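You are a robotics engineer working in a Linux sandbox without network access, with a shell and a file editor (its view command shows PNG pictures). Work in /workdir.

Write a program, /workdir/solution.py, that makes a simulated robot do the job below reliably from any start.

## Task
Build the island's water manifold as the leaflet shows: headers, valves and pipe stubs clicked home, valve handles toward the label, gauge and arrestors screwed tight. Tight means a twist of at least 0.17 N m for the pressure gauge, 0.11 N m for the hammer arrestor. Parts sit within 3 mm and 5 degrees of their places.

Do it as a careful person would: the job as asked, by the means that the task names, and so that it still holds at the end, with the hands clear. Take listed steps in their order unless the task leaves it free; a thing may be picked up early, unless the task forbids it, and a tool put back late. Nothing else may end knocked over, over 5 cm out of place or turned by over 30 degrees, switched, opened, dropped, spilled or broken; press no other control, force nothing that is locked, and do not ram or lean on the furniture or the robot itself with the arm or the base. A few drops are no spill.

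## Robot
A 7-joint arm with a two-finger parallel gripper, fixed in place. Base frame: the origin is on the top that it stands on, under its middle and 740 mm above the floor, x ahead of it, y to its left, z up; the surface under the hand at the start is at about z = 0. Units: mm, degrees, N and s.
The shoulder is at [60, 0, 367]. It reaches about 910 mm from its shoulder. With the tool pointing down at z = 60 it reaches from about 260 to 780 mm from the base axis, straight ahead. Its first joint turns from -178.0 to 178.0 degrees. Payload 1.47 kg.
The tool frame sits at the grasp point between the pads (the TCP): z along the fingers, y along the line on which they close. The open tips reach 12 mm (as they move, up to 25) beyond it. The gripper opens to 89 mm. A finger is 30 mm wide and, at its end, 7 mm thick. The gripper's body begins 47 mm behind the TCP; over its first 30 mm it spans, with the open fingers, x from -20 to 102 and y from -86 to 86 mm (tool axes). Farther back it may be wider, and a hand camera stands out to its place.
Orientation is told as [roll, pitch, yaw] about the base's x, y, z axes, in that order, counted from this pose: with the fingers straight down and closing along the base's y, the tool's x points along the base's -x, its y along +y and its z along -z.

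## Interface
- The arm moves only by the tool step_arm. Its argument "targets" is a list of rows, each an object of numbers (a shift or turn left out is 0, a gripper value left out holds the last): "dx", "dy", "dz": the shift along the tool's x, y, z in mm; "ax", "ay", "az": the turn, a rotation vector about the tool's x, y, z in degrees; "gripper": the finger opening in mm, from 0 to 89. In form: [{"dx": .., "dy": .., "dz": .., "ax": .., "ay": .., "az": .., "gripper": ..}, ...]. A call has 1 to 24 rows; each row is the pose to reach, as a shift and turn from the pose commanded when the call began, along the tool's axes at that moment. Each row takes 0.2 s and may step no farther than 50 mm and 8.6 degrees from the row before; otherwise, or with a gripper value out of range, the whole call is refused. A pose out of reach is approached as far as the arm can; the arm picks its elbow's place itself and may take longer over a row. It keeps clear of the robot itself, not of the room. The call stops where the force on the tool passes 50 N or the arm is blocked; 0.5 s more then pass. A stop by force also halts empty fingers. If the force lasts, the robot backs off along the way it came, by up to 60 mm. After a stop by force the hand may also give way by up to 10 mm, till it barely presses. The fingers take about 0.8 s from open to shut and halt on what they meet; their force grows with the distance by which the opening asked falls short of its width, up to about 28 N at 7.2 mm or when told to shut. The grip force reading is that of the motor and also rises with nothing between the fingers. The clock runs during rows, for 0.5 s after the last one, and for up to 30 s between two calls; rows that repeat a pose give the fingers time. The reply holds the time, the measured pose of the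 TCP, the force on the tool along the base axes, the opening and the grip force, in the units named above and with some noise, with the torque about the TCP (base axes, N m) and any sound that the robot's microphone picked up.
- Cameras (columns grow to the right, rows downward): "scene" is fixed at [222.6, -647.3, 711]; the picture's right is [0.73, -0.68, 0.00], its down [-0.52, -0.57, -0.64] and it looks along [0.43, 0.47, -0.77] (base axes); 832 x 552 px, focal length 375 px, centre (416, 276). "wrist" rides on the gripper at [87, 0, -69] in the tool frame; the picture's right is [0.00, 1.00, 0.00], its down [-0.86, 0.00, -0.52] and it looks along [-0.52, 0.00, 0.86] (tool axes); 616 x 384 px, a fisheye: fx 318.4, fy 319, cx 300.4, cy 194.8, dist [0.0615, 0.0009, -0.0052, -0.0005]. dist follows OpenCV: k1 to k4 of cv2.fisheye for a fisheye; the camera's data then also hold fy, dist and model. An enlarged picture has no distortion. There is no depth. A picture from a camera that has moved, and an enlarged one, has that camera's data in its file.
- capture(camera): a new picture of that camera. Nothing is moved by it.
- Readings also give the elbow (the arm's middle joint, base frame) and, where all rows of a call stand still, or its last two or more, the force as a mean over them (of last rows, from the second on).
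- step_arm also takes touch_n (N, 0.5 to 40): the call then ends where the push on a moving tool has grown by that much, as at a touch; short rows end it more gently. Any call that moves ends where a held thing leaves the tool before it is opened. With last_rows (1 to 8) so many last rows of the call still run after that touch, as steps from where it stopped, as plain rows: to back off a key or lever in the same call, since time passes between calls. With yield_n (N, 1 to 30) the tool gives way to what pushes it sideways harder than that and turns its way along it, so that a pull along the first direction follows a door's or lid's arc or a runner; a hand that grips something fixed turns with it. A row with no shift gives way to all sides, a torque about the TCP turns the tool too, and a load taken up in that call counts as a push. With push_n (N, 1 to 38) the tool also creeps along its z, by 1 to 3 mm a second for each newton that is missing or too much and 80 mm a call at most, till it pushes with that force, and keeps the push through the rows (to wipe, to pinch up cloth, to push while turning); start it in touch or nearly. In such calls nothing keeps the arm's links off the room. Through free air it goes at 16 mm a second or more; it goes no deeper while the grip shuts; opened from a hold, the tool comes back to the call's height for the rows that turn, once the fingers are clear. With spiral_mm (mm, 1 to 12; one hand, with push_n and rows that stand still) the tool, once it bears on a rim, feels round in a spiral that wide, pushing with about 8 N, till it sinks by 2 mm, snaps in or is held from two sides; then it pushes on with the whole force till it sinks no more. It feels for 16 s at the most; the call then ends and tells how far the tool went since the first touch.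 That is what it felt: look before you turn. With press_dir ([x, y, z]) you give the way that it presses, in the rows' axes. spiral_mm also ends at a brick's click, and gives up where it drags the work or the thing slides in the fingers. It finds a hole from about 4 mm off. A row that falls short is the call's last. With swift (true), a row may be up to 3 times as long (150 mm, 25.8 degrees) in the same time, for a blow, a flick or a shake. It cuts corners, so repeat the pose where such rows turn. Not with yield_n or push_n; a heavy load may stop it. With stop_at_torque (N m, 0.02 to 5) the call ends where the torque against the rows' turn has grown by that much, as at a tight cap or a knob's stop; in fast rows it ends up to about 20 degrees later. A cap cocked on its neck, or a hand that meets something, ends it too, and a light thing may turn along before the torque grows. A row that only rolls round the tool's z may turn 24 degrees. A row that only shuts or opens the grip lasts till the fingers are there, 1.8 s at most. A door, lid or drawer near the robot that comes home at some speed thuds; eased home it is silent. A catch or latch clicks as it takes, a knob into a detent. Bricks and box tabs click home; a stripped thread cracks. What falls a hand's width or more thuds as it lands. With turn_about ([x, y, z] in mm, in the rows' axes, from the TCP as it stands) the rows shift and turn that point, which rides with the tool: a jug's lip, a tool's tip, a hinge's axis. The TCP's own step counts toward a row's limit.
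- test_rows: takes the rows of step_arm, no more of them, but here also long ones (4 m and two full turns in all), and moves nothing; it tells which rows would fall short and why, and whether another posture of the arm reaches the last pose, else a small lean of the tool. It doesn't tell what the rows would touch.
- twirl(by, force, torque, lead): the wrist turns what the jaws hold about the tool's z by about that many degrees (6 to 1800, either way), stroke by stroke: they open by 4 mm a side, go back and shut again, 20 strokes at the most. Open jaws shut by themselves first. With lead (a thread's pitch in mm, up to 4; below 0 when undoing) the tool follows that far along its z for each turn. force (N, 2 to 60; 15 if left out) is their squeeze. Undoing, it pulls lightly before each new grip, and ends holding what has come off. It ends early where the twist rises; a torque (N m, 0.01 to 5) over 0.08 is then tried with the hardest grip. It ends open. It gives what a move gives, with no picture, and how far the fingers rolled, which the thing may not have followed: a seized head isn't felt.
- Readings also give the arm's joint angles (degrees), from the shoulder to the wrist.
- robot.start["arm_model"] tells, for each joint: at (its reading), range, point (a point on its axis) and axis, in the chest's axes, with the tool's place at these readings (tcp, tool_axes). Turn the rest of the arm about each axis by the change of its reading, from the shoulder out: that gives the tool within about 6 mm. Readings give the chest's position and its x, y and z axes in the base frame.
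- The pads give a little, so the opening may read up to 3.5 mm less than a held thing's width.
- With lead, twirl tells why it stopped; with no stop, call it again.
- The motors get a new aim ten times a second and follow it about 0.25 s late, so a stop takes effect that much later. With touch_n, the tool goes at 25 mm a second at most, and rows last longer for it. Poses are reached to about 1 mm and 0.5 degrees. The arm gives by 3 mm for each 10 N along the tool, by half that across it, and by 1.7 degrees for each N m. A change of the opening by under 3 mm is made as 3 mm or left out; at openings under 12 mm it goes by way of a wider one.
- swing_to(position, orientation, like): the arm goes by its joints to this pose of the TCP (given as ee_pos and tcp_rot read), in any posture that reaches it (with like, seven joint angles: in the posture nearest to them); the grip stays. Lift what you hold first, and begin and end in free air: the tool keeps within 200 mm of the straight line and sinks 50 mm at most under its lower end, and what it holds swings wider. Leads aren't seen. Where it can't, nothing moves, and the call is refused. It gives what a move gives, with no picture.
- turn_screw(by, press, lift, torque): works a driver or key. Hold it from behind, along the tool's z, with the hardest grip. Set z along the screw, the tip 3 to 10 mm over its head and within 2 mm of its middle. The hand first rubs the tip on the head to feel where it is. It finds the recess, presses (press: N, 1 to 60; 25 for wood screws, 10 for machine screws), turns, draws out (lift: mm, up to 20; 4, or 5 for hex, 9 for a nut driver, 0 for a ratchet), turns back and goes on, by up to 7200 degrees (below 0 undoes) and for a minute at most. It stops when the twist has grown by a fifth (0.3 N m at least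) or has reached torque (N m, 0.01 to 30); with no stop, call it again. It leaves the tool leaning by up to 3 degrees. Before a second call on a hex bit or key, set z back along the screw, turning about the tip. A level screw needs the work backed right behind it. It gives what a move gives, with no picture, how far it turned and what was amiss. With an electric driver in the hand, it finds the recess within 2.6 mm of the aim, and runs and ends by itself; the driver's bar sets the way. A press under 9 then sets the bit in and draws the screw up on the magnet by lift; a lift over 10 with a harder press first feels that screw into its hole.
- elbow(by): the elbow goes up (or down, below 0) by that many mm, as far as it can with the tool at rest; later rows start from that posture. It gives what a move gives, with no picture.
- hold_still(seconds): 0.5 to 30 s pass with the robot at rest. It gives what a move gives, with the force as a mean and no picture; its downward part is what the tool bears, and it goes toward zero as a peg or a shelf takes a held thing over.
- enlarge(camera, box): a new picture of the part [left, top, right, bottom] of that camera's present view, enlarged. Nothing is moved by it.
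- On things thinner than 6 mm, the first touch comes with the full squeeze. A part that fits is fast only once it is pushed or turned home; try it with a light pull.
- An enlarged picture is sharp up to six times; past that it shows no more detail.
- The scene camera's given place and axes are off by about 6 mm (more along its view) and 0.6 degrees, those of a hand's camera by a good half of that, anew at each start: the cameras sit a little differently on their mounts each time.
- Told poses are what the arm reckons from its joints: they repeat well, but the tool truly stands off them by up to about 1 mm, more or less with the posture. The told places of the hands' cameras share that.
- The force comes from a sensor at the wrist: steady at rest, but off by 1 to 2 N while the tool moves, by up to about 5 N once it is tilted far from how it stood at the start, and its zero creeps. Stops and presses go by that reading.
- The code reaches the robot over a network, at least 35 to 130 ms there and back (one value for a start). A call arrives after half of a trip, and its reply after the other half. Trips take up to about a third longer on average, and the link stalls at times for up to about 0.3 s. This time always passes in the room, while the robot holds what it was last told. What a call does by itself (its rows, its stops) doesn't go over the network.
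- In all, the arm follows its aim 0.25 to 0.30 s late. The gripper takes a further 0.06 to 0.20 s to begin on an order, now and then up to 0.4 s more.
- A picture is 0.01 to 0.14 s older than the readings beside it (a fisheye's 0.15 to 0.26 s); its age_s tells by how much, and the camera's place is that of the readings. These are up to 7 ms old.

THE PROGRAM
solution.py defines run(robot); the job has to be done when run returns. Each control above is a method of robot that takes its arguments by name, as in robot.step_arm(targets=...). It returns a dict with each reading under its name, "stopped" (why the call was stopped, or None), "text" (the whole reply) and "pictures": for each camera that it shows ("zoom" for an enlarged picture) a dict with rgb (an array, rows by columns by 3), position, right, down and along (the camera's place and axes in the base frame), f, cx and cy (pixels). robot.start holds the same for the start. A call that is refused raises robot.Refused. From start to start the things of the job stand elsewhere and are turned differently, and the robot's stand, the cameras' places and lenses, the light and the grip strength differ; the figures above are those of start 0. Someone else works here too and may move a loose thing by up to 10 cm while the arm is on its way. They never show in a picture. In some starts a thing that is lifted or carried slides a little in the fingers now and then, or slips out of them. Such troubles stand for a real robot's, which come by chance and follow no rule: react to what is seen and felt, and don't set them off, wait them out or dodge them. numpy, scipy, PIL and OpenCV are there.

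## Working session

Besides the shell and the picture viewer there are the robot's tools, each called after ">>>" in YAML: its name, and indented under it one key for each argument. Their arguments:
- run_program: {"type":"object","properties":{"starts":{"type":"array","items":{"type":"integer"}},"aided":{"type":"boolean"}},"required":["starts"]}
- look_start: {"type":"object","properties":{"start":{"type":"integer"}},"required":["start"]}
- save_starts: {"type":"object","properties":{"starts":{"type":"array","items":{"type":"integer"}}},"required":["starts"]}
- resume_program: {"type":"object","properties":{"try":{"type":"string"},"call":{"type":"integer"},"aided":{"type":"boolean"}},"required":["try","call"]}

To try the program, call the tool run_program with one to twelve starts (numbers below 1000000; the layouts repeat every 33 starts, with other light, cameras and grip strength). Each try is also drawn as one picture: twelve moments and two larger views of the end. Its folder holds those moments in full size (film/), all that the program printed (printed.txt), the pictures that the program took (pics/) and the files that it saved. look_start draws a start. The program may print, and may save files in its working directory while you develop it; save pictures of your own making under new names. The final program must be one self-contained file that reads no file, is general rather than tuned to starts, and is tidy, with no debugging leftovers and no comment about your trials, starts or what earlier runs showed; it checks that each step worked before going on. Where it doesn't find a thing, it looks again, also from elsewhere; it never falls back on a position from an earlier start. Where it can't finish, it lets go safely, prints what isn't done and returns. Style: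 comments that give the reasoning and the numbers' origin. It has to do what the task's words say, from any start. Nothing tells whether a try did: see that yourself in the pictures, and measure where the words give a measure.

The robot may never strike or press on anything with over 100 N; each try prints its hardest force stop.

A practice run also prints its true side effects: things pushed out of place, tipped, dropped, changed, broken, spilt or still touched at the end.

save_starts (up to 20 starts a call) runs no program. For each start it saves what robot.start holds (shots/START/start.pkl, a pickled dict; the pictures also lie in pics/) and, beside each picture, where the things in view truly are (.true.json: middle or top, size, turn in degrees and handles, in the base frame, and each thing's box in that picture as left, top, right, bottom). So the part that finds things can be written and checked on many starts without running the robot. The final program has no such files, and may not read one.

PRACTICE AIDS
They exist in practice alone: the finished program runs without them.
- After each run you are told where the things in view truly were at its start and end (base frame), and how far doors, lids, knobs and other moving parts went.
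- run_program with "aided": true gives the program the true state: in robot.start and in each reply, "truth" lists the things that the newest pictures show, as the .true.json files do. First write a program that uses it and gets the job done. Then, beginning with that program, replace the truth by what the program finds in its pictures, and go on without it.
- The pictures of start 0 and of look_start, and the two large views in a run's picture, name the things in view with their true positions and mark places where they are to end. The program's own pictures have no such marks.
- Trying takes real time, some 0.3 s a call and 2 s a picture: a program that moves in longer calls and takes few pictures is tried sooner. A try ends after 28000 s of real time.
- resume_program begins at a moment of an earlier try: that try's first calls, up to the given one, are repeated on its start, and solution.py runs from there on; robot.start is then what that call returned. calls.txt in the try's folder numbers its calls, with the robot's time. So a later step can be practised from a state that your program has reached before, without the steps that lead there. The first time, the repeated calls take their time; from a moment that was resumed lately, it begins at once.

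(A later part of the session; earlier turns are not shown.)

```bash
cd /workdir && ls && wc -l src/*.py && cat src/80_job.py
```

```text
__pycache__
dev
log.txt
pics
runs
shots
solution.py
src
start0
    37 src/05_debug.py
   141 src/10_geometry.py
   176 src/20_models.py
   294 src/30_vision.py
   367 src/35_search.py
   115 src/40_kinematics.py
    91 src/45_grasps.py
   352 src/50_planning.py
   200 src/60_arm.py
   358 src/70_bench.py
   457 src/80_job.py
  2588 total

# ---------------------------------------------------------------------------------------------
# The job
# ---------------------------------------------------------------------------------------------

# How far each part goes into its seat, and how much of that way is free of force (measured).
FITS = {"header": (21, 8), "gauge": (8, 8), "arrestor": (8, 8), "valve": (20, 6), "stub": (20, 16)}
# The twist that counts as tight, and the one aimed at: just short of the thread's end (N m).
TWISTS = {"gauge": (0.17, 0.29), "arrestor": (0.11, 0.19)}
THREAD = 4  # a screwed part sinks by this much
# Push fits take up to about 35 N; a part slides in the grip from some 24 N on; the robot stops at 50 N.
GRIP_PUSH, FIRM_PUSH = 24, 41
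# A chamfer takes a part in from about 1.4 mm off, so tries at these offsets cover 3.3 mm all round.
PECKS = [np.zeros(3)] + [2.3 * heading(bearing) for bearing in (0, 120, 240, 60, 180, 300)]


class Seat:
    """A place for a part, at an offset in the frame of the thing or the seat that carries it."""

    def __init__(self, kind, base, offset):
        self.kind, self.base, self.offset = kind, base, offset
        self.part, self.tried, self.done, self.setbacks = None, False, False, 0
        self.trouble = "what it sits on is not in place"

    @property
    def bearer(self):
        return self.base.part if isinstance(self.base, Seat) else self.base

    @property
    def pose(self):
        return self.bearer.pose @ self.offset

    @property
    def goals(self):
        """(cost, pose) pairs. A valve swivels when home, so its handle can be turned afterwards."""
        if self.kind.name == "header":
            return [(0, self.pose)]
        return [((2 + abs(spin) / 120) * (spin != 0 and self.kind.name == "valve"), self.pose @ turn(Z, spin))
                for spin in range(-160, 181, 20)]


def leaflet_steps(board):
    """The leaflet's steps 2 to 5, each as queues of seats; the queues of a step may take turns.

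    The gauge comes before the arrestor next to it, which would be in the way of the turning
    fingers, and each row is filled away from its arrestor, so that the hand has the open side.
    The near row's stubs come first: its valves can only be reached across the far row.
    """
    headers = {colour: Seat(HEADERS[colour], board, pose((HEADER_MIDDLE[colour], y, CLIP_FLOOR + TUBE_HEIGHT)))
               for colour, y in ROW.items()}

    def on(colour, kind, x, height):
        return Seat(kind, headers[colour], pose((x - HEADER_MIDDLE[colour], 0, height)) @ turn(Z, -90))

    def in_port(colour, kind, x):
        return on(colour, kind, x, PORT_TOP - FITS[kind.name][0] - kind.corners[:, 2].min())

    valves = {colour: [on(colour, VALVES[colour], x, SPIGOT_TOP + 10) for x in SPIGOTS[colour]] for colour in ROW}
    return [[[seat] for seat in headers.values()],
            [[in_port("blue", GAUGE, PORTS["blue"][0]), in_port("blue", ARRESTOR, PORTS["blue"][1])],
             [in_port("red", ARRESTOR, PORTS["red"][0])]],
            list(valves.values()),
            [[Seat(STUBS[colour], valve, pose(Z * 50)) for colour in ROW for valve in valves[colour]]]]


class Job(Bench):
    """The building of the manifold."""

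    # ----- getting a part to its seat -----

    def loose(self, kind):
        return [thing for thing in self.things if thing.kind is kind and not thing.built]

    def easiest(self, seats):
        """The (seat, part) that can be joined most easily; one that needs a layover if none can at once."""
        pairs = [(seat, thing) for seat in seats for thing in self.loose(seat.kind)]
        if not pairs:
            raise Setback(f"no {seats[0].kind} can be found")
        best = (np.inf, min(pairs, key=lambda pair: pair[1].mishaps))
        for seat, thing in pairs:
            plan = self.space(thing).transfer(thing, seat.goals)
            cost = plan[0] + 2 * thing.mishaps if plan else np.inf
            best = min(best, (cost, (seat, thing)), key=lambda entry: entry[0])
            if cost < 1.5:
                break
        return best[1]

    def fetch(self, seat, thing):
        """Takes the part, and is True if it can go to its seat. Else it eases the next try."""
        view = self.inspect(thing)
        space = self.space(thing)
        direct = space.transfer(thing, seat.goals)
        note("plan", thing.kind, thing.place, direct and direct[0], "t", _N[0])  #DBG
        if not direct or direct[0] > 5.5:
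            plan, places = space.layover(thing, seat.goals) or (None, None)
            note("  layover", plan and (round(plan[0], 1), plan[3][:3, 3]))  #DBG
            if plan and (not direct or plan[0] + 3 < direct[0]):
                thing.mishaps += plan[0] > DEAD_END
                self.pick(thing, plan[1], plan[2], view)
                self.set_down(places)
                return False
        if direct:
            self.pick(thing, direct[1], direct[2], view)
            return True
        self.make_room(thing)
        return False

    def make_room(self, thing):
        """Moves away a loose part that keeps the hand from this one."""
        fixed = [other for other in self.others(thing) if other.built or other.kind.name not in FITS]
        space, options = Space(fixed), []
        for grasp in grasps(thing):
            stance = space.stance(thing.pose @ grasp.pose, grasp.width)
            if stance and leaves_room(thing, stance):
                hand = carry(stance.tool, np.vstack(hand_points(stance.opening)))
                blockers = [other for other in self.others(thing) if other not in fixed
                            and min(other.gap(hand + stance.way * out).min() for out in (0, 30, 60)) < 6]
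                options += [(len(blockers) + (grasp.cost + stance.cost) / 4, blockers)] if blockers else []
        for _, blockers in sorted(options, key=lambda entry: entry[0])[:3]:
            for blocker in blockers:
                self.move_aside(blocker)
                return
        raise Setback(f"the hand can't get at the {thing.kind}")

    def move_aside(self, thing):
        view = self.inspect(thing)
        plan, places = self.space(thing).layover(thing, []) or (None, None)
        if not plan:
            raise Setback(f"the {thing.kind} is in the way and can't be moved")
        self.pick(thing, plan[1], plan[2], view)
        self.set_down(places)

    def feel_in(self, kind, T, unloaded):
        """Lowers the held part toward the tool pose T; on a rim, tries round about. True once it is in.

        It lifts between tries: dragged over a valve's rim, a stub would turn that valve.
        """
        arm = self.arm
        depth, free = FITS[kind.name]
        for aside in PECKS:
            arm.settle(shifted(T, aside + Z * (depth + 3)))
            arm.move(shifted(T, aside + Z * (depth - free)), 1.2, touch_n=5)
            first = arm.tool  #DBG
            arm.bear_down(unloaded, 13, T[2, 3] + depth - free + 1.5)
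            note("  insert", kind, "of", depth, aside[:2], "F", arm.force - unloaded, (first - T)[:3, 3], off(T, arm.tool), "tilt", angle_between(T[:3, 2], -Z))  #DBG
            self.still_held()
            if arm.tool[2, 3] - T[2, 3] < depth - 4.2:
                return True
            arm.ease_off(unloaded)
            arm.shift(Z * 4, 4)
        return False

    def insert(self, seat):
        """Puts the held part into its seat, pushes it in as far as the grip allows, and lets go."""
        arm, thing = self.arm, self.held
        depth, seat.tried = FITS[thing.kind.name][0], True
        for _ in range(2):
            # From this high, the camera sees the part's end clear of the seat.
            goal, stance, T = self.bring(seat.goals, depth + 35, seat.bearer)
            arm.settle(shifted(T, Z * (depth + 8)))
            arm.rest()
            unloaded, snaps = arm.force, arm.snaps
            if self.feel_in(thing.kind, T, unloaded):
                break
        else:
            raise Setback(f"the {thing.kind} does not find its way in")
        met = arm.bear_down(unloaded, 8 if thing.kind.name in TWISTS else GRIP_PUSH, T[2, 3] - 5)
        note("  pushed", off(T, arm.tool), arm.force - unloaded, arm.snaps - snaps)  #DBG
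        if arm.snaps == snaps and arm.force[2] - unloaded[2] < 2.5:
            raise Setback(f"the {thing.kind} has gone past its seat")
        arm.ease_off(unloaded)
        # A valve's gripping end resists for the last 11 to 15 mm; its other end slides on freely.
        if thing.kind.name == "valve" and arm.snaps == snaps and met < T[2, 3] + 7:
            arm.shift(Z * depth, 3, touch_n=15)
            if not arm.stopped:
                self.hold = self.hold @ END_OVER_END
                raise Setback(f"the {thing.kind} is upside down")
        self.let_go(stance)
        # It is in its seat, at whatever turn about its axis it was brought.
        thing.pose, thing.built, thing.clicked = goal, True, arm.snaps > snaps
        seat.part = thing

    # ----- making it fast -----

    def press(self, thing):
        """Presses a part home with the fingertips, which can't slip as a grip does. True at a click."""
        arm, kind = self.arm, thing.kind
        # A header is pressed on the spigot that stands between its two clips. A valve snaps only
        # when it stands straight, so the fingers are spread to bear on its rim on all sides.
        along = SPIGOTS[kind.colour][0] - HEADER_MIDDLE[kind.colour] if kind.name == "header" else 0
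        opening, slope = (13, 2) if kind.name == "valve" else (0, 6)
        stance = self.space(thing).pressing(carry(thing.pose, (along, 0, kind.corners[:, 2].max())), opening,
                                            [(tilt, tilt / slope) for tilt in (0, 8, 16, 24)], thing.mishaps)
        if not stance:
            raise Setback(f"no room to press the {kind} home")
        self.travel(stance.joints, opening)
        arm.grip(opening)
        arm.settle(shifted(stance.tool, Z * (FITS[kind.name][0] + 6)))
        arm.rest()
        unloaded, snaps, lowest = arm.force, arm.snaps, stance.tool[2, 3] - 3
        arm.move(shifted(stance.tool, -Z * 4), 1.5, touch_n=4)
        proud = arm.tool[2, 3] - stance.tool[2, 3]
        note("  touch", off(stance.tool, arm.tool), arm.force - unloaded, "tilt", angle_between(stance.tool[:3, 2], -Z), "w", arm.width)  #DBG
        if arm.snaps == snaps:
            arm.bear_down(unloaded, FIRM_PUSH, lowest)
        for radius in (1.5, 3):
            if arm.snaps == snaps and proud > 2 and arm.tool[2, 3] > lowest and not arm.stopped:
                arm.rock(radius)
                note("  rocked", radius, off(stance.tool, arm.tool), arm.force - unloaded)  #DBG
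        note("  pressed", off(stance.tool, arm.tool), arm.force - unloaded, arm.snaps - snaps)  #DBG
        arm.ease_off(unloaded)
        arm.move(stance.above, 10)
        return arm.snaps > snaps

    def tighten(self, thing):
        """Screws a part in by strokes till the wrist feels the twist that is aimed at."""
        arm = self.arm
        needed, aim = TWISTS[thing.kind.name]
        width, holds = HOLDS[thing.kind.name]
        plan = self.space(thing).stroke(frame(thing.place, Z, X) @ slanted(0, holds[0][1], 0, width, 1), width)
        if not plan:
            raise Setback(f"no room to turn the {thing.kind}")
        T, joints, span = plan
        self.travel(joints, width + 10)
        arm.grip(width + 10)
        arm.settle(shifted(T, Z * 24))
        arm.settle(T)
        note("  turning", thing.kind, span, arm.joints.round())  #DBG
        total, held_back, careful = 0, 0, 0
        # The thread takes three turns; twice that many mean that it has not caught.
        while total < 2200:
            arm.rest()
            unloaded, zero = arm.force, arm.torque[2]
            arm.grip(0)
            if abs(arm.width - width) > 4:
                arm.grip(width + 10)
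                raise Setback(f"the {thing.kind} is not between the fingers")
            start, turned, twist = arm.tool, 0, 0
            while turned < span - 4 and twist < aim:
                before = turned
                if careful:
                    arm.roll(3, 3.1)
                else:
                    arm.roll(span - turned, 12, 1.2 * (turned == 0), stop_at_torque=0.9 * needed + 0.02)
                turned = (rotation_vector(inverse(start) @ arm.tool)[2] + 30) % 360 - 30
                twist = arm.torque[2] - zero
                # A stop by torque comes late and backs off, so the end is felt for in small steps.
                careful = 8 if arm.stopped or twist > 0.6 * needed else max(0, careful - 1)
                held_back += twist > 1.3 * needed
                note("  stroke", round(total + turned), twist, "F", arm.force - unloaded, "z", arm.tool[2, 3] - T[2, 3])  #DBG
                if "blocked" in str(arm.stopped) or held_back > 12 or turned < before - 30:
                    break
            total += max(turned, 20)
            if twist >= aim or held_back > 12:
                arm.roll(-1.7 * twist, 3)  # the arm is wound up by 1.7 degrees per N m
                arm.grip(width + 10)
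                arm.shift(Z * 45, 8, touch_n=12)
                thing.pose = shifted(thing.pose, -Z * THREAD)
                return
            # A tool that turns off the part's axis is pushed aside, by 6.7 N for each mm.
            swing = (turn(-Z, turned) - np.eye(4))[:2, :2]
            if turned > 50:
                offset = np.linalg.solve(swing, (arm.force - unloaded)[:2] / 6.7)
                T = shifted(T, np.r_[np.clip(-0.6 * offset, -1, 1), 0])
            arm.grip(width + 10)
            arm.roll(-turned, 23)
            arm.move(T)
        arm.shift(Z * 45, 8, touch_n=12)
        raise Setback(f"the {thing.kind} turns without getting tight")

    def measure(self, thing):
        """Looks at a built-in part from close by. Returns its pose as seen, or None if it isn't there."""
        kind, T = thing.kind, thing.pose
        others = neighbours(self.others(thing), kind, T)
        views = []
        for look in range(3):
            # Each look is from elsewhere, and after a mishap all of them are.
            bearing = azimuth(T[:3, 0]) + (90 if kind.name == "header" else 20) + 120 * look + 50 * thing.mishaps
            distance = 150 + kind.radius / 2 + 35 * ((look + thing.mishaps) % 3)
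            views.append(self.go_and_look(thing.place, distance, kind.radius + 15, bearing=bearing))
            fitted, met = refit_built(views, kind, T, others)
            note("  measure", kind, len(views), met, off(T, fitted))  #DBG
            record("measure", self.arm, views, kind, T, others, fitted, met)  #DBG
            # One view leaves the depth open; it will do where it shows all as expected.
            expected = np.linalg.norm((fitted - T)[:3, 3]) < 3.5 and kind.name != "header"
            if met > CONFIRMED and (expected or len(views) > 1):
                return fitted
        return None

    def swivel(self, thing, wanted):
        """Turns a valve on its spigot by this angle, or by as much of it as the hand has room for."""
        arm, space, width = self.arm, self.space(thing), HOLDS["valve"][0]
        for angle in np.clip(wanted, [-100, -50, -20], [100, 50, 20]):
            stance = space.swivel(thing, angle)
            if stance:
                break
        else:
            raise Setback(f"no room to turn a {thing.kind}")
        self.travel(stance.joints, stance.opening)
        arm.grip(stance.opening)
        arm.settle(shifted(stance.tool, stance.way * 30))
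        arm.settle(stance.tool)
        arm.grip(0)
        note("  swivel", angle, "tilt", angle_between(stance.tool[:3, 2], -Z), "w", arm.width, arm.force)  #DBG
        start = arm.tool
        if abs(arm.width - width) < 4:
            spins = np.linspace(0, angle, int(abs(angle) / 6) + 2)[1:]
            arm.step([inverse(arm.aim) @ turn(Z, spin, thing.place) @ arm.aim for spin in spins])
        thing.pose = thing.pose @ turn(Z, rotation_vector(arm.tool @ inverse(start))[2])
        arm.grip(stance.opening)
        arm.shift(stance.way * LIFT, 8, touch_n=12)

    def aim_handle(self, seat, seen):
        """Turns a valve, which has just been seen, till its handle points to the label."""
        thing = seat.part
        for _ in range(7):
            if seen is None:
                thing.mishaps += 1
                raise Setback(f"the handle of a {thing.kind} can't be made out")
            spin = (azimuth(seen[:3, 0]) - azimuth(seat.pose[:3, 0]) + 180) % 360 - 180
            thing.pose = seat.pose @ turn(Z, spin)
            note("  spin", spin)  #DBG
            # Half of the 5 degrees that are allowed is left for the error of the pictures.
            if abs(spin) < 2.5:
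                return
            self.swivel(thing, -spin)
            seen = self.measure(thing)
        raise Setback(f"the handle of a {thing.kind} does not come round to the label")

    def make_fast(self, seat):
        """Checks that the part is in its seat, and clicks it home or screws it tight."""
        thing, name = seat.part, seat.kind.name
        if name not in TWISTS and not thing.clicked:
            thing.clicked, thing.presses = self.press(thing), thing.presses + 1
        seen = self.measure(thing)
        shift = None if seen is None else (seen - thing.pose)[:3, 3]
        if seen is None or np.linalg.norm(shift[:2]) > 4.5 or (abs(shift[2]) > 6 and name in TWISTS):
            if thing.clicked:
                raise Setback(f"the {thing.kind} has clicked, but does not show in its seat")
            seat.part, thing.built = None, False
            if seen is None:
                self.forget(thing)
            else:
                thing.pose = seen
            raise Setback(f"the {thing.kind} has not stayed in its seat")
        if name in TWISTS:
            self.tighten(thing)
        elif not thing.clicked:
            if thing.presses % 2 == 0:
                # It has to come out again; a valve or a stub to be tried with its other end.
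                seat.part, thing.built = None, False
                thing.pose = seen @ END_OVER_END if thing.kind.two_ended else seen
            raise Setback(f"the {thing.kind} does not click home")
        elif name == "header":
            # The clips fix all but its place along them.
            thing.pose = seat.pose @ pose(X * carry(inverse(seat.pose), seen[:3, 3])[0])
        elif name == "valve":
            self.aim_handle(seat, seen)
        else:
            self.aim_handle(seat.base, self.measure(seat.bearer))  # the stub may have turned its valve
        seat.done = True

    # ----- the whole -----

    def reclaim(self, seat):
        """Looks whether a part that has got lost is in its seat after all, or lies on it."""
        thing = Thing(seat.kind, shifted(seat.pose, Z * 6 * (seat.setbacks // 2 % 3)))
        thing.mishaps = int(seat.setbacks)
        self.things.append(thing)  # the hand keeps clear of it meanwhile
        try:
            seen = self.measure(thing)
        finally:
            self.things.remove(thing)
        if seen is not None:
            self.things.append(thing)
            thing.pose, thing.built = seen, np.linalg.norm((seen - seat.pose)[:2, 3]) < 3
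            if thing.built:
                seat.part, thing.pose = thing, pose(seat.pose[:3, 3], seen[:3, :3] if thing.kind.two_ended else seat.pose[:3, :3])

    def advance(self, seats):
        """Does the next thing toward filling one of these seats."""
        seat, thing = seats[0], None
        try:
            for seat in seats:
                if seat.tried and not seat.part and self.missing(seat.kind):
                    self.reclaim(seat)
            seat = next((seat for seat in seats if seat.part), seats[0])
            if not seat.part:
                self.restock(KINDS if self.traces else [seat.kind for seat in seats if not self.loose(seat.kind)])
                seat, thing = self.easiest(seats)
                # A part that lies loose in or across the seat has to go first.
                room = Thing(seat.kind, seat.pose)
                thing = next((other for other in self.things if not other.built and other.kind.name in FITS
                              and room.gap(other.points).min() < 10), thing)
                if not (self.fetch(seat, thing) if thing.kind is seat.kind else self.move_aside(thing)):
                    seat.setbacks += 0.5
                    return
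                self.insert(seat)
            self.make_fast(seat)
            note("DONE", seat.kind, "t", _N[0], "cpu", time.process_time())  #DBG
        except (Setback, self.arm.robot.Refused) as setback:
            note("SETBACK", seat.kind, setback, "t", _N[0])  #DBG
            seat.setbacks += 1
            seat.trouble = setback
            if thing or seat.part:
                (thing or seat.part).mishaps += 1
            self.recover()

    def build(self, steps):
        for queues in steps:
            while True:
                waiting = [[seat for seat in queue if not seat.done and seat.setbacks < 8
                            and (not isinstance(seat.base, Seat) or seat.base.done)] for queue in queues]
                seats = [queue[0] for queue in waiting if queue]
                if not seats:
                    break
                pickle.dump(self.snapshot(steps), open(f"state_{_N[0]:.1f}.pkl", "wb"))  #DBG
                self.advance(seats)

    def stand_back(self):
        """Takes the open hand well away from the work."""
        self.recover()
        with contextlib.suppress(Setback, self.arm.robot.Refused):  # it is clear of everything already
            self.go_and_look(self.board[:3, 3], 450)

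    def snapshot(self, steps):  #DBG
        seats = [s for qs in steps for q in qs for s in q]  #DBG
        return dict(cams={c.name: (c.mount, c.grey) for c in (self.arm.wrist, self.arm.scene)}, traces=self.traces, things=[(KINDS.index(t.kind), t.pose, t.built, t.clicked) for t in self.things],  #DBG
                    seats=[(s.part and self.things.index(s.part), s.done) for s in seats])  #DBG


@guarded  #DBG
def run(robot):
    job = Job(robot)
    for height in (520, 570, 470):
        try:
            job.survey(height)
            break
        except (Setback, robot.Refused) as setback:
            note("SETBACK survey", setback)  #DBG
            trouble = setback
    else:
        print(f"Nothing is done: {trouble}.")
        return
    steps = leaflet_steps(job.things[0])
    seats = [seat for queues in steps for queue in queues for seat in queue]
    job.build(steps)
    # The hand has worked close by the handles, so each one is looked at once more.
    for seat in seats:
        seat.done &= seat.kind.name != "valve"
    job.build(steps)
    job.stand_back()
    for seat in seats:
        if not seat.done:
            print(f"Not done: a {seat.kind}; {seat.trouble}.")
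    if all(seat.done for seat in seats):
        print("The manifold is built.")
```

```bash
cd /workdir && cat src/10_geometry.py src/20_models.py src/05_debug.py
```

```text
import contextlib
import functools
import itertools

import cv2
import numpy as np
from scipy.ndimage import distance_transform_edt, map_coordinates
from scipy.spatial import ConvexHull, cKDTree
from scipy.spatial.transform import Rotation

# ---------------------------------------------------------------------------------------------
# Poses (4 x 4 matrices; mm and degrees)
# ---------------------------------------------------------------------------------------------

X, Y, Z = np.eye(3)


def unit(v):
    v = np.asarray(v, float)
    return v / (np.linalg.norm(v, axis=-1, keepdims=True) + 1e-12)


def heading(degrees):
    """The level unit vector at this azimuth."""
    return np.array([np.cos(np.radians(degrees)), np.sin(np.radians(degrees)), 0.0])


def azimuth(v):
    return np.degrees(np.arctan2(v[1], v[0]))


def angle_between(a, b):
    return np.degrees(np.arccos(np.clip(unit(a) @ unit(b), -1, 1)))


def pose(position=(0, 0, 0), rotation=np.eye(3)):
    T = np.eye(4)
    T[:3, :3], T[:3, 3] = rotation, position
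    return T


def turn(axis, degrees, about=(0, 0, 0)):
    """The turn about a line through a point."""
    R = Rotation.from_rotvec(np.asarray(axis, float) * np.radians(degrees)).as_matrix()
    return pose(about - R @ about, R)


def frame(position, z, x):
    """The pose with this z axis, and its x axis as near to x as can be."""
    z = unit(z)
    x = unit(np.asarray(x, float) - z * (z @ x))
    return pose(position, np.column_stack([x, np.cross(z, x), z]))


def inverse(T):
    return pose(-T[:3, :3].T @ T[:3, 3], T[:3, :3].T)


def carry(T, points):
    return np.asarray(points, float) @ T[:3, :3].T + T[:3, 3]


def shifted(T, by):
    return pose(by) @ T


def rotation_vector(T):
    return Rotation.from_matrix(T[:3, :3]).as_rotvec(degrees=True)


def blend(A, B, share):
    """The pose that lies this share of the straight way from A to B."""
    step = inverse(A) @ B
    part = Rotation.from_rotvec(rotation_vector(step) * share, degrees=True).as_matrix()
    return A @ pose(step[:3, 3] * share, part)


def ramp(value, zero, one):
    """Rises from 0 to 1 as value goes from zero to one."""
    return np.clip((value - zero) / (one - zero), 0, 1)


class Solid:
    """A convex piece of a thing, in one colour."""

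    def __init__(self, colour, corners):
        self.colour = colour
        self.corners = np.asarray(corners, float)
        self.planes = np.unique(ConvexHull(self.corners).equations.round(4), axis=0)
        self.middle = (self.corners.min(0) + self.corners.max(0)) / 2
        self.radius = np.linalg.norm(self.corners - self.middle, axis=1).max()

    def outside(self, points):
        """How far each point lies outside the piece (a little too low off its edges)."""
        return (points @ self.planes[:, :3].T + self.planes[:, 3]).max(1)

    def surface(self, spacing):
        """Points all over the piece, about this far apart."""
        axes = [np.linspace(low, high, int((high - low) / spacing) + 2)
                for low, high in zip(self.corners.min(0), self.corners.max(0))]
        points = np.stack(np.meshgrid(*axes), -1).reshape(-1, 3)
        points = points[np.abs(self.outside(points)) < spacing / 2]
        for _ in range(2):
            gaps = points @ self.planes[:, :3].T + self.planes[:, 3]
            points = points - gaps.max(1)[:, None] * self.planes[gaps.argmax(1), :3]
        return points

    def distance(self, origins, directions):
        """How far each ray goes till it enters the piece; inf where it misses."""
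        origins, directions = np.broadcast_arrays(origins, directions)
        found = np.full(len(origins), np.inf)
        near = np.linalg.norm(np.cross(self.middle - origins, directions), axis=1) < self.radius
        slope = directions[near] @ self.planes[:, :3].T
        slope[np.abs(slope) < 1e-9] = 1e-9
        reach = -(origins[near] @ self.planes[:, :3].T + self.planes[:, 3]) / slope
        enter = np.where(slope < 0, reach, -np.inf).max(1)
        leave = np.where(slope > 0, reach, np.inf).min(1)
        found[near] = np.where((enter < leave) & (enter > 0), enter, np.inf)
        return found


def lathe(colour, profile, origin=(0, 0, 0), axis=Z, sides=24):
    """A turned piece from (height, radius) pairs."""
    a = np.arange(sides) * 2 * np.pi / sides
    rings = [np.column_stack([r * np.cos(a), r * np.sin(a), np.full(sides, h)]) for h, r in profile]
    return Solid(colour, carry(frame(origin, axis, np.roll(axis, 1)), np.vstack(rings)))


def box(colour, xs, ys, zs):
    return Solid(colour, list(itertools.product(xs, ys, zs)))


def first_hit(bodies, origins, directions):
    """For each ray: the distance to the nearest piece of (solids, pose) pairs, and its number, or -1."""
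    distances = [np.full(len(np.broadcast_arrays(origins, directions)[0]), np.inf)]
    for solids, T in bodies:
        own_origins, own_directions = carry(inverse(T), origins), directions @ T[:3, :3]
        distances += [solid.distance(own_origins, own_directions) for solid in solids]
    distances = np.array(distances)
    return distances.min(0), distances.argmin(0) - 1


# ---------------------------------------------------------------------------------------------
# The shapes of the things, measured from close pictures (mm)
# ---------------------------------------------------------------------------------------------

# Board frame: origin in the middle of its top, x along the headers toward their caps, y away from
# the ISLAND WATER label. The leaflet has the cold (blue) header next to that label, both brass
# inlets at the COLD and HOT tags, and the gauge on the cold header's outer port.
BOARD_TOP = 18
ROW = {"blue": -40.4, "red": 60.1}
CLIPS = {"blue": (-88, 96), "red": (-14, 96)}
PORTS = {"blue": (-123, -53), "red": (-53,)}
SPIGOTS = {"blue": (5, 65, 125), "red": (65, 125)}
HEADER_MIDDLE = {"blue": -6, "red": 31}
HEADER_LENGTH = {"blue": 308, "red": 236}
CLIP_FLOOR = 3
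TUBE_HEIGHT = 21  # of a header's axis over the foot of its collars
PORT_TOP, SPIGOT_TOP = 30, 41  # over that axis


def board_shape():
    solids = [box("wood", (-180, 180), (-108, 108), (-BOARD_TOP, 0)),
              box("white", (-75.3, 75.5), (-104, -79.8), (0, 0.3)),
              box("blue", (-138.3, -93), (-101.9, -81.9), (0, 0.3)),
              box("red", (-134, -89), (50.1, 70.1), (0, 0.3))]
    wall = ((27, 0), (27, 24), (23.5, 24), (20.5, 18), (20.5, 0))
    for colour, y in ROW.items():
        for x in CLIPS[colour]:
            ends = (x - 13.4, x + 13.4)
            solids.append(box("black", ends, (y - 27, y + 27), (0, 9.5)))
            solids += [Solid("black", [(end, y + side * b, h) for end in ends for b, h in wall])
                       for side in (-1, 1)]
    return solids


def header_shape(colour):
    """Origin on the tube's axis at half its length; x toward the cap, z along the spigots."""
    half, middle = HEADER_LENGTH[colour] / 2, HEADER_MIDDLE[colour]
    solids = [lathe("copper", [(12.6 - half, 14.2), (half - 10, 14.2)], axis=X),
              lathe("copper", [(half - 10, 15.2), (half, 15.2)], axis=X),
              lathe("brass", [(-half, 11), (12.6 - half, 11)], axis=X)]
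    solids += [box(colour, (x - middle - 7.7, x - middle + 7.7), (-19.8, 19.8), (-TUBE_HEIGHT, 18.5))
               for x in CLIPS[colour]]
    solids += [lathe("brass", [(8, 11.8), (PORT_TOP, 11.8)], (x - middle, 0, 0)) for x in PORTS[colour]]
    for x in SPIGOTS[colour]:
        foot = (x - middle, 0, 0)
        solids += [lathe("copper", [(8, 11), (19, 11), (22, 8)], foot),
                   lathe("copper", [(22, 7.9), (SPIGOT_TOP - 1.5, 7.9), (SPIGOT_TOP, 7)], foot)]
    return solids


def valve_shape(colour):
    """Origin in the middle; z along the bore, x toward the handle."""
    cuff = np.array([(8.3, 12), (9.8, 13.15), (28.8, 13.15), (30, 12.2)])
    return [lathe(colour, cuff), lathe(colour, cuff * [-1, 1]),
            lathe("brass", [(-8.3, 11.4), (0, 12.3), (8.3, 11.4)]),
            lathe("brass", [(9, 3.9), (18.5, 3.9)], axis=X, sides=8),
            lathe(colour, [(-14, 2.6), (-12, 4.8), (12, 4.8), (14, 2.6)], (23, 0, 0), Y, sides=8)]


def stub_shape(colour):
    """Origin in the middle; z along the pipe."""
    return [lathe(colour, [(-40, 8), (40, 8)])]


def arrestor_shape():
    """Origin in the middle; the thread is at the lower end of z."""
    return [lathe("copper", [(-29, 9), (-24, 12.5), (41, 12.5), (47, 10), (49, 6)]),
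            lathe("brass", [(-38, 9.6), (-29, 9.6)]),
            lathe("brass", [(-49, 5), (-47.5, 6.4), (-38, 6.4)])]


def gauge_shape():
    """Origin in the middle; the thread is at the lower end of z, the dial at the upper."""
    return [lathe("black", [(1.5, 25), (20, 25)]),
            lathe("plain", [(20, 25.4), (25, 25.4)]),
            lathe("white", [(25, 25.4), (25.5, 25.4)]),
            lathe("brass", [(-6.3, 5.6), (1.5, 5.6)]),
            lathe("brass", [(-14.8, 9), (-6.3, 9)]),
            lathe("brass", [(-25.5, 5), (-24, 6.3), (-14.8, 6.3)])]


def leaflet_shape():
    """Origin under the middle of the sheet's lower edge; y toward the struts behind it."""
    return [Solid("white", [(x, y + d, z) for x in (-210, 210) for y, z in ((0, 0), (146, 265))
                            for d in (0, 3)]),
            box("white", (-210, 210), (0, 193), (0, 2)),
            Solid("plain", [(x, y, z) for x in (-130, 130) for y, z in ((6, 2), (120, 205), (190, 2))])]


class Kind:
    """A kind of thing: its shape, how many there are, and the ways in which it can rest.

    A rest is its pose on a surface at z = 0, up to a shift on that surface and a turn about z.
    """

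    def __init__(self, name, colour, count, solids, tips, rare_tips=(), foot=0):
        self.name, self.colour, self.count, self.solids = name, colour, count, solids
        self.corners = np.vstack([solid.corners for solid in solids])
        self.radius = np.linalg.norm(np.ptp(self.corners, axis=0)) / 2
        self.spacing = np.clip(self.radius / 40, 3, 6)
        self.round = name in ("gauge", "arrestor", "stub")  # turning it about its z changes nothing
        # Its ends look alike, but only the lower one, as it is laid out, grips in its seat.
        self.two_ended = name in ("valve", "stub")
        self.rests = [self.resting(tip, foot) for tip in tips] + [self.resting(tip) for tip in rare_tips]
        self.usual = len(tips)
        # The rests in which it may be set down on the way.
        perches = {"header": tips, "gauge": [LYING, UPRIGHT], "stub": [UPRIGHT, LYING],
                   "valve": [tips[0], tips[0] @ END_OVER_END]}
        self.perches = [self.resting(tip) for tip in perches.get(name, tips[:1])]

    def __str__(self):
        return f"{self.colour} {self.name}".strip()

    def resting(self, tip, foot=0):
        return shifted(tip, Z * (foot - carry(tip, self.corners)[:, 2].min()))

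    def points(self):
        return np.vstack([solid.surface(self.spacing) for solid in self.solids])


UPRIGHT, LYING = np.eye(4), turn(X, 90)
END_OVER_END = turn(X, 180)  # leaves a valve or a stub looking as it did
BOARD = Kind("board", "", 1, board_shape(), [UPRIGHT])
LEAFLET = Kind("leaflet", "", 1, leaflet_shape(), [UPRIGHT])
PIPE_HOLDER = Kind("pipe holder", "", 1, [box("wood", (-125, 125), (-25, 25), (0, 30))], [UPRIGHT])
GAUGE_HOLDER = Kind("gauge holder", "", 1, [box("wood", (-100, 100), (-22, 22), (0, 24))], [UPRIGHT])
# The gauge stands on its stem, lies on its dial, leans on stem and rim, or stands on its rim.
GAUGE = Kind("gauge", "", 1, gauge_shape(), [UPRIGHT, turn(X, 180)], [turn(X, 54.5), LYING])
ARRESTOR = Kind("arrestor", "", 2, arrestor_shape(), [LYING, UPRIGHT])
HEADERS, VALVES, STUBS = {}, {}, {}
for _colour, _places in SPIGOTS.items():
    HEADERS[_colour] = Kind("header", _colour, 1, header_shape(_colour), [UPRIGHT, LYING, turn(X, -90)])
    # A valve rolls till the end of its handle's bar meets the bench, 3 degrees short of level.
    VALVES[_colour] = Kind("valve", _colour, len(_places), valve_shape(_colour),
                           [turn(Y, -3) @ LYING, UPRIGHT])
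    # The floor of the holder's holes is 8 mm over the bench.
    STUBS[_colour] = Kind("stub", _colour, len(_places), stub_shape(_colour), [UPRIGHT],
                          [LYING, UPRIGHT], foot=8)
# Large things come first, since they hide, or look in part like, the small ones.
KINDS = [BOARD, LEAFLET, *HEADERS.values(), PIPE_HOLDER, GAUGE_HOLDER, *VALVES.values(),
         *STUBS.values(), ARRESTOR, GAUGE]


def fingertip(width):
    """How far the tips reach past the TCP: they ride on 55 mm links, 12 mm out when fully open."""
    return np.sqrt(55 ** 2 - (width / 2 - 9) ** 2) - 30


@functools.cache
def finger_shapes(width):
    """Both fingers and their links in the tool frame, at this opening."""
    inner, tip = width / 2, fingertip(width)
    swing = np.arcsin((inner - 9) / 55) + np.radians(25.5)
    knuckle = (35 + 57 * np.sin(swing), -91 + 57 * np.cos(swing))
    profiles = [[(inner, tip), (inner + 7, tip), (inner + 7, tip - 8), (inner, tip - 8)],
                [(inner, tip - 8), (inner + 11, tip - 8), (inner + 14, tip - 40), (inner, tip - 40)],
                [(inner + 2, tip - 40), (inner + 17, tip - 37), (inner + 33, tip - 56), knuckle,
                 (knuckle[0], knuckle[1] - 12), (42, -98), (12, -76)]]
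    return [Solid("plain", [(x, side * y, z) for x in (-15, 15) for y, z in profile])
            for profile in profiles for side in (-1, 1)]


# The gripper's body, its flange with the cable's plug, the box on its back, the camera on its arm.
HAND_BODY = [Solid("plain", [(sx * x, sy * y, z) for sx in (-1, 1) for sy in (-1, 1)
                             for x, y, z in ((22, 40, -47), (30, 51, -80), (37, 51, -150))]),
             box("plain", (-42, 42), (-58, 42), (-190, -150)),
             box("plain", (-56, -30), (-30, 30), (-122, -78)),
             Solid("plain", [(x, y, z) for y in (-24, 24) for x, z in (
                 (66, -78), (103, -55), (119, -82), (82, -106), (30, -160), (30, -135))])]
CAMERA = frame((87, 0, -69), (-0.517, 0, 0.856), Y)
# The robot's own stand: plate, post under it, column and the pole at its back.
PLATE = box("plain", (-137, 137.5), (-131.5, 215.5), (68, 103))
STAND = [PLATE, lathe("plain", [(0, 92), (68, 92)]), lathe("plain", [(103, 66), (440, 66)], (60, 0, 0)),
         lathe("plain", [(103, 36), (900, 36)], (-100, 170, 0))]
import numpy as np, pickle, time, traceback, os, resource  #DBG
_LOG = {}  #DBG
np.set_printoptions(precision=1, suppress=True, linewidth=200)  #DBG
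def note(*a, to="log.txt"):  #DBG
    if to not in _LOG: _LOG[to] = open(to, "w")  #DBG
    print(*[f"{x:.2f}" if isinstance(x, float) else str(x) for x in a], file=_LOG[to], flush=True)  #DBG
_N = [0, None, None, None]  #DBG
def trace(arm, control, k, r, aim):  #DBG
    o = {a: b for a, b in k.items() if a not in ("targets", "position", "orientation", "like", "seconds", "press_dir")}  #DBG
    x = {a: str(b)[:90] for a, b in r.items() if b and (a in ("stopped", "heard") or a.startswith("out of"))}  #DBG
    note(r["t"], control, len(k.get("targets", "")) or "", o or "", arm.tool[:3, 3], "e", (arm.tool - aim)[:3, 3], "F", arm.force, "M", (arm.torque * 100).round(), "w", arm.width, "q", arm.joints.round().astype(int), x or "", to="trace.txt")  #DBG
    if x: note("   !", r["t"], control, o or "", x)  #DBG
    _N[0] = r["t"]  #DBG
def off(A, B):  #DBG
    return f"d={B[:3, 3] - A[:3, 3]} r={rotation_vector(B @ inverse(A))}"  #DBG
def record(tag, arm, views, kind, T, others, fitted, met):  #DBG
    number = lambda solids: next(i for i, k in enumerate(KINDS) if k.solids is solids)  #DBG
    pickle.dump(dict(tag=tag, t=_N[0], cams={c.name: (c.mount, c.grey) for c in (arm.wrist, arm.scene)}, kind=KINDS.index(kind), T=T, fitted=fitted, met=met, others=[(number(s), P) for s, P in others], width=arm.width, truth=_N[2], drift=_N[3], tool=arm.tool,  #DBG
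                     views=[(np.array(v.picture["position"]), np.array(v.picture["along"]), v.picture["f"], int(v.picture["rgb"][::16, ::16].sum()), v.carrier, v.state) for v in views]), open("fits.pkl", "ab"))  #DBG
def guarded(f):  #DBG
    def g(robot):  #DBG
        try: (resumed if os.path.exists("/workdir/RESUME") else f)(robot)  #DBG
        except Exception: note(traceback.format_exc()); print("CRASH", traceback.format_exc()[-300:])  #DBG
        note("END t", _N[0], "cpu", time.process_time(), "MB", resource.getrusage(0).ru_maxrss // 1024)  #DBG
    return g  #DBG
def resumed(robot):  #DBG
    path, script = open("/workdir/RESUME").read().split("\n", 1)  #DBG
    class Again:  #DBG
        start = dict(robot.hold_still(seconds=0.5), pictures={c: robot.capture(camera=c)["pictures"][c] for c in ("wrist", "scene")})  #DBG
        def __getattr__(self, name): return getattr(robot, name)  #DBG
    d, job = pickle.load(open(path, "rb")), Job(Again())  #DBG
    for c in (job.arm.wrist, job.arm.scene): c.mount, c.grey = d["cams"][c.name]  #DBG
    for i, T, built, clicked in d["things"]: job.things.append(Thing(KINDS[i], T, built)); job.things[-1].clicked = clicked  #DBG
    job.traces, steps = d["traces"], leaflet_steps(job.things[0])  #DBG
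    seats = [s for qs in steps for q in qs for s in q]  #DBG
    for s, (part, done) in zip(seats, d["seats"]): s.part, s.done = part and job.things[part], done  #DBG
    exec(script, dict(globals(), job=job, steps=steps, seats=seats, arm=job.arm))  #DBG
```

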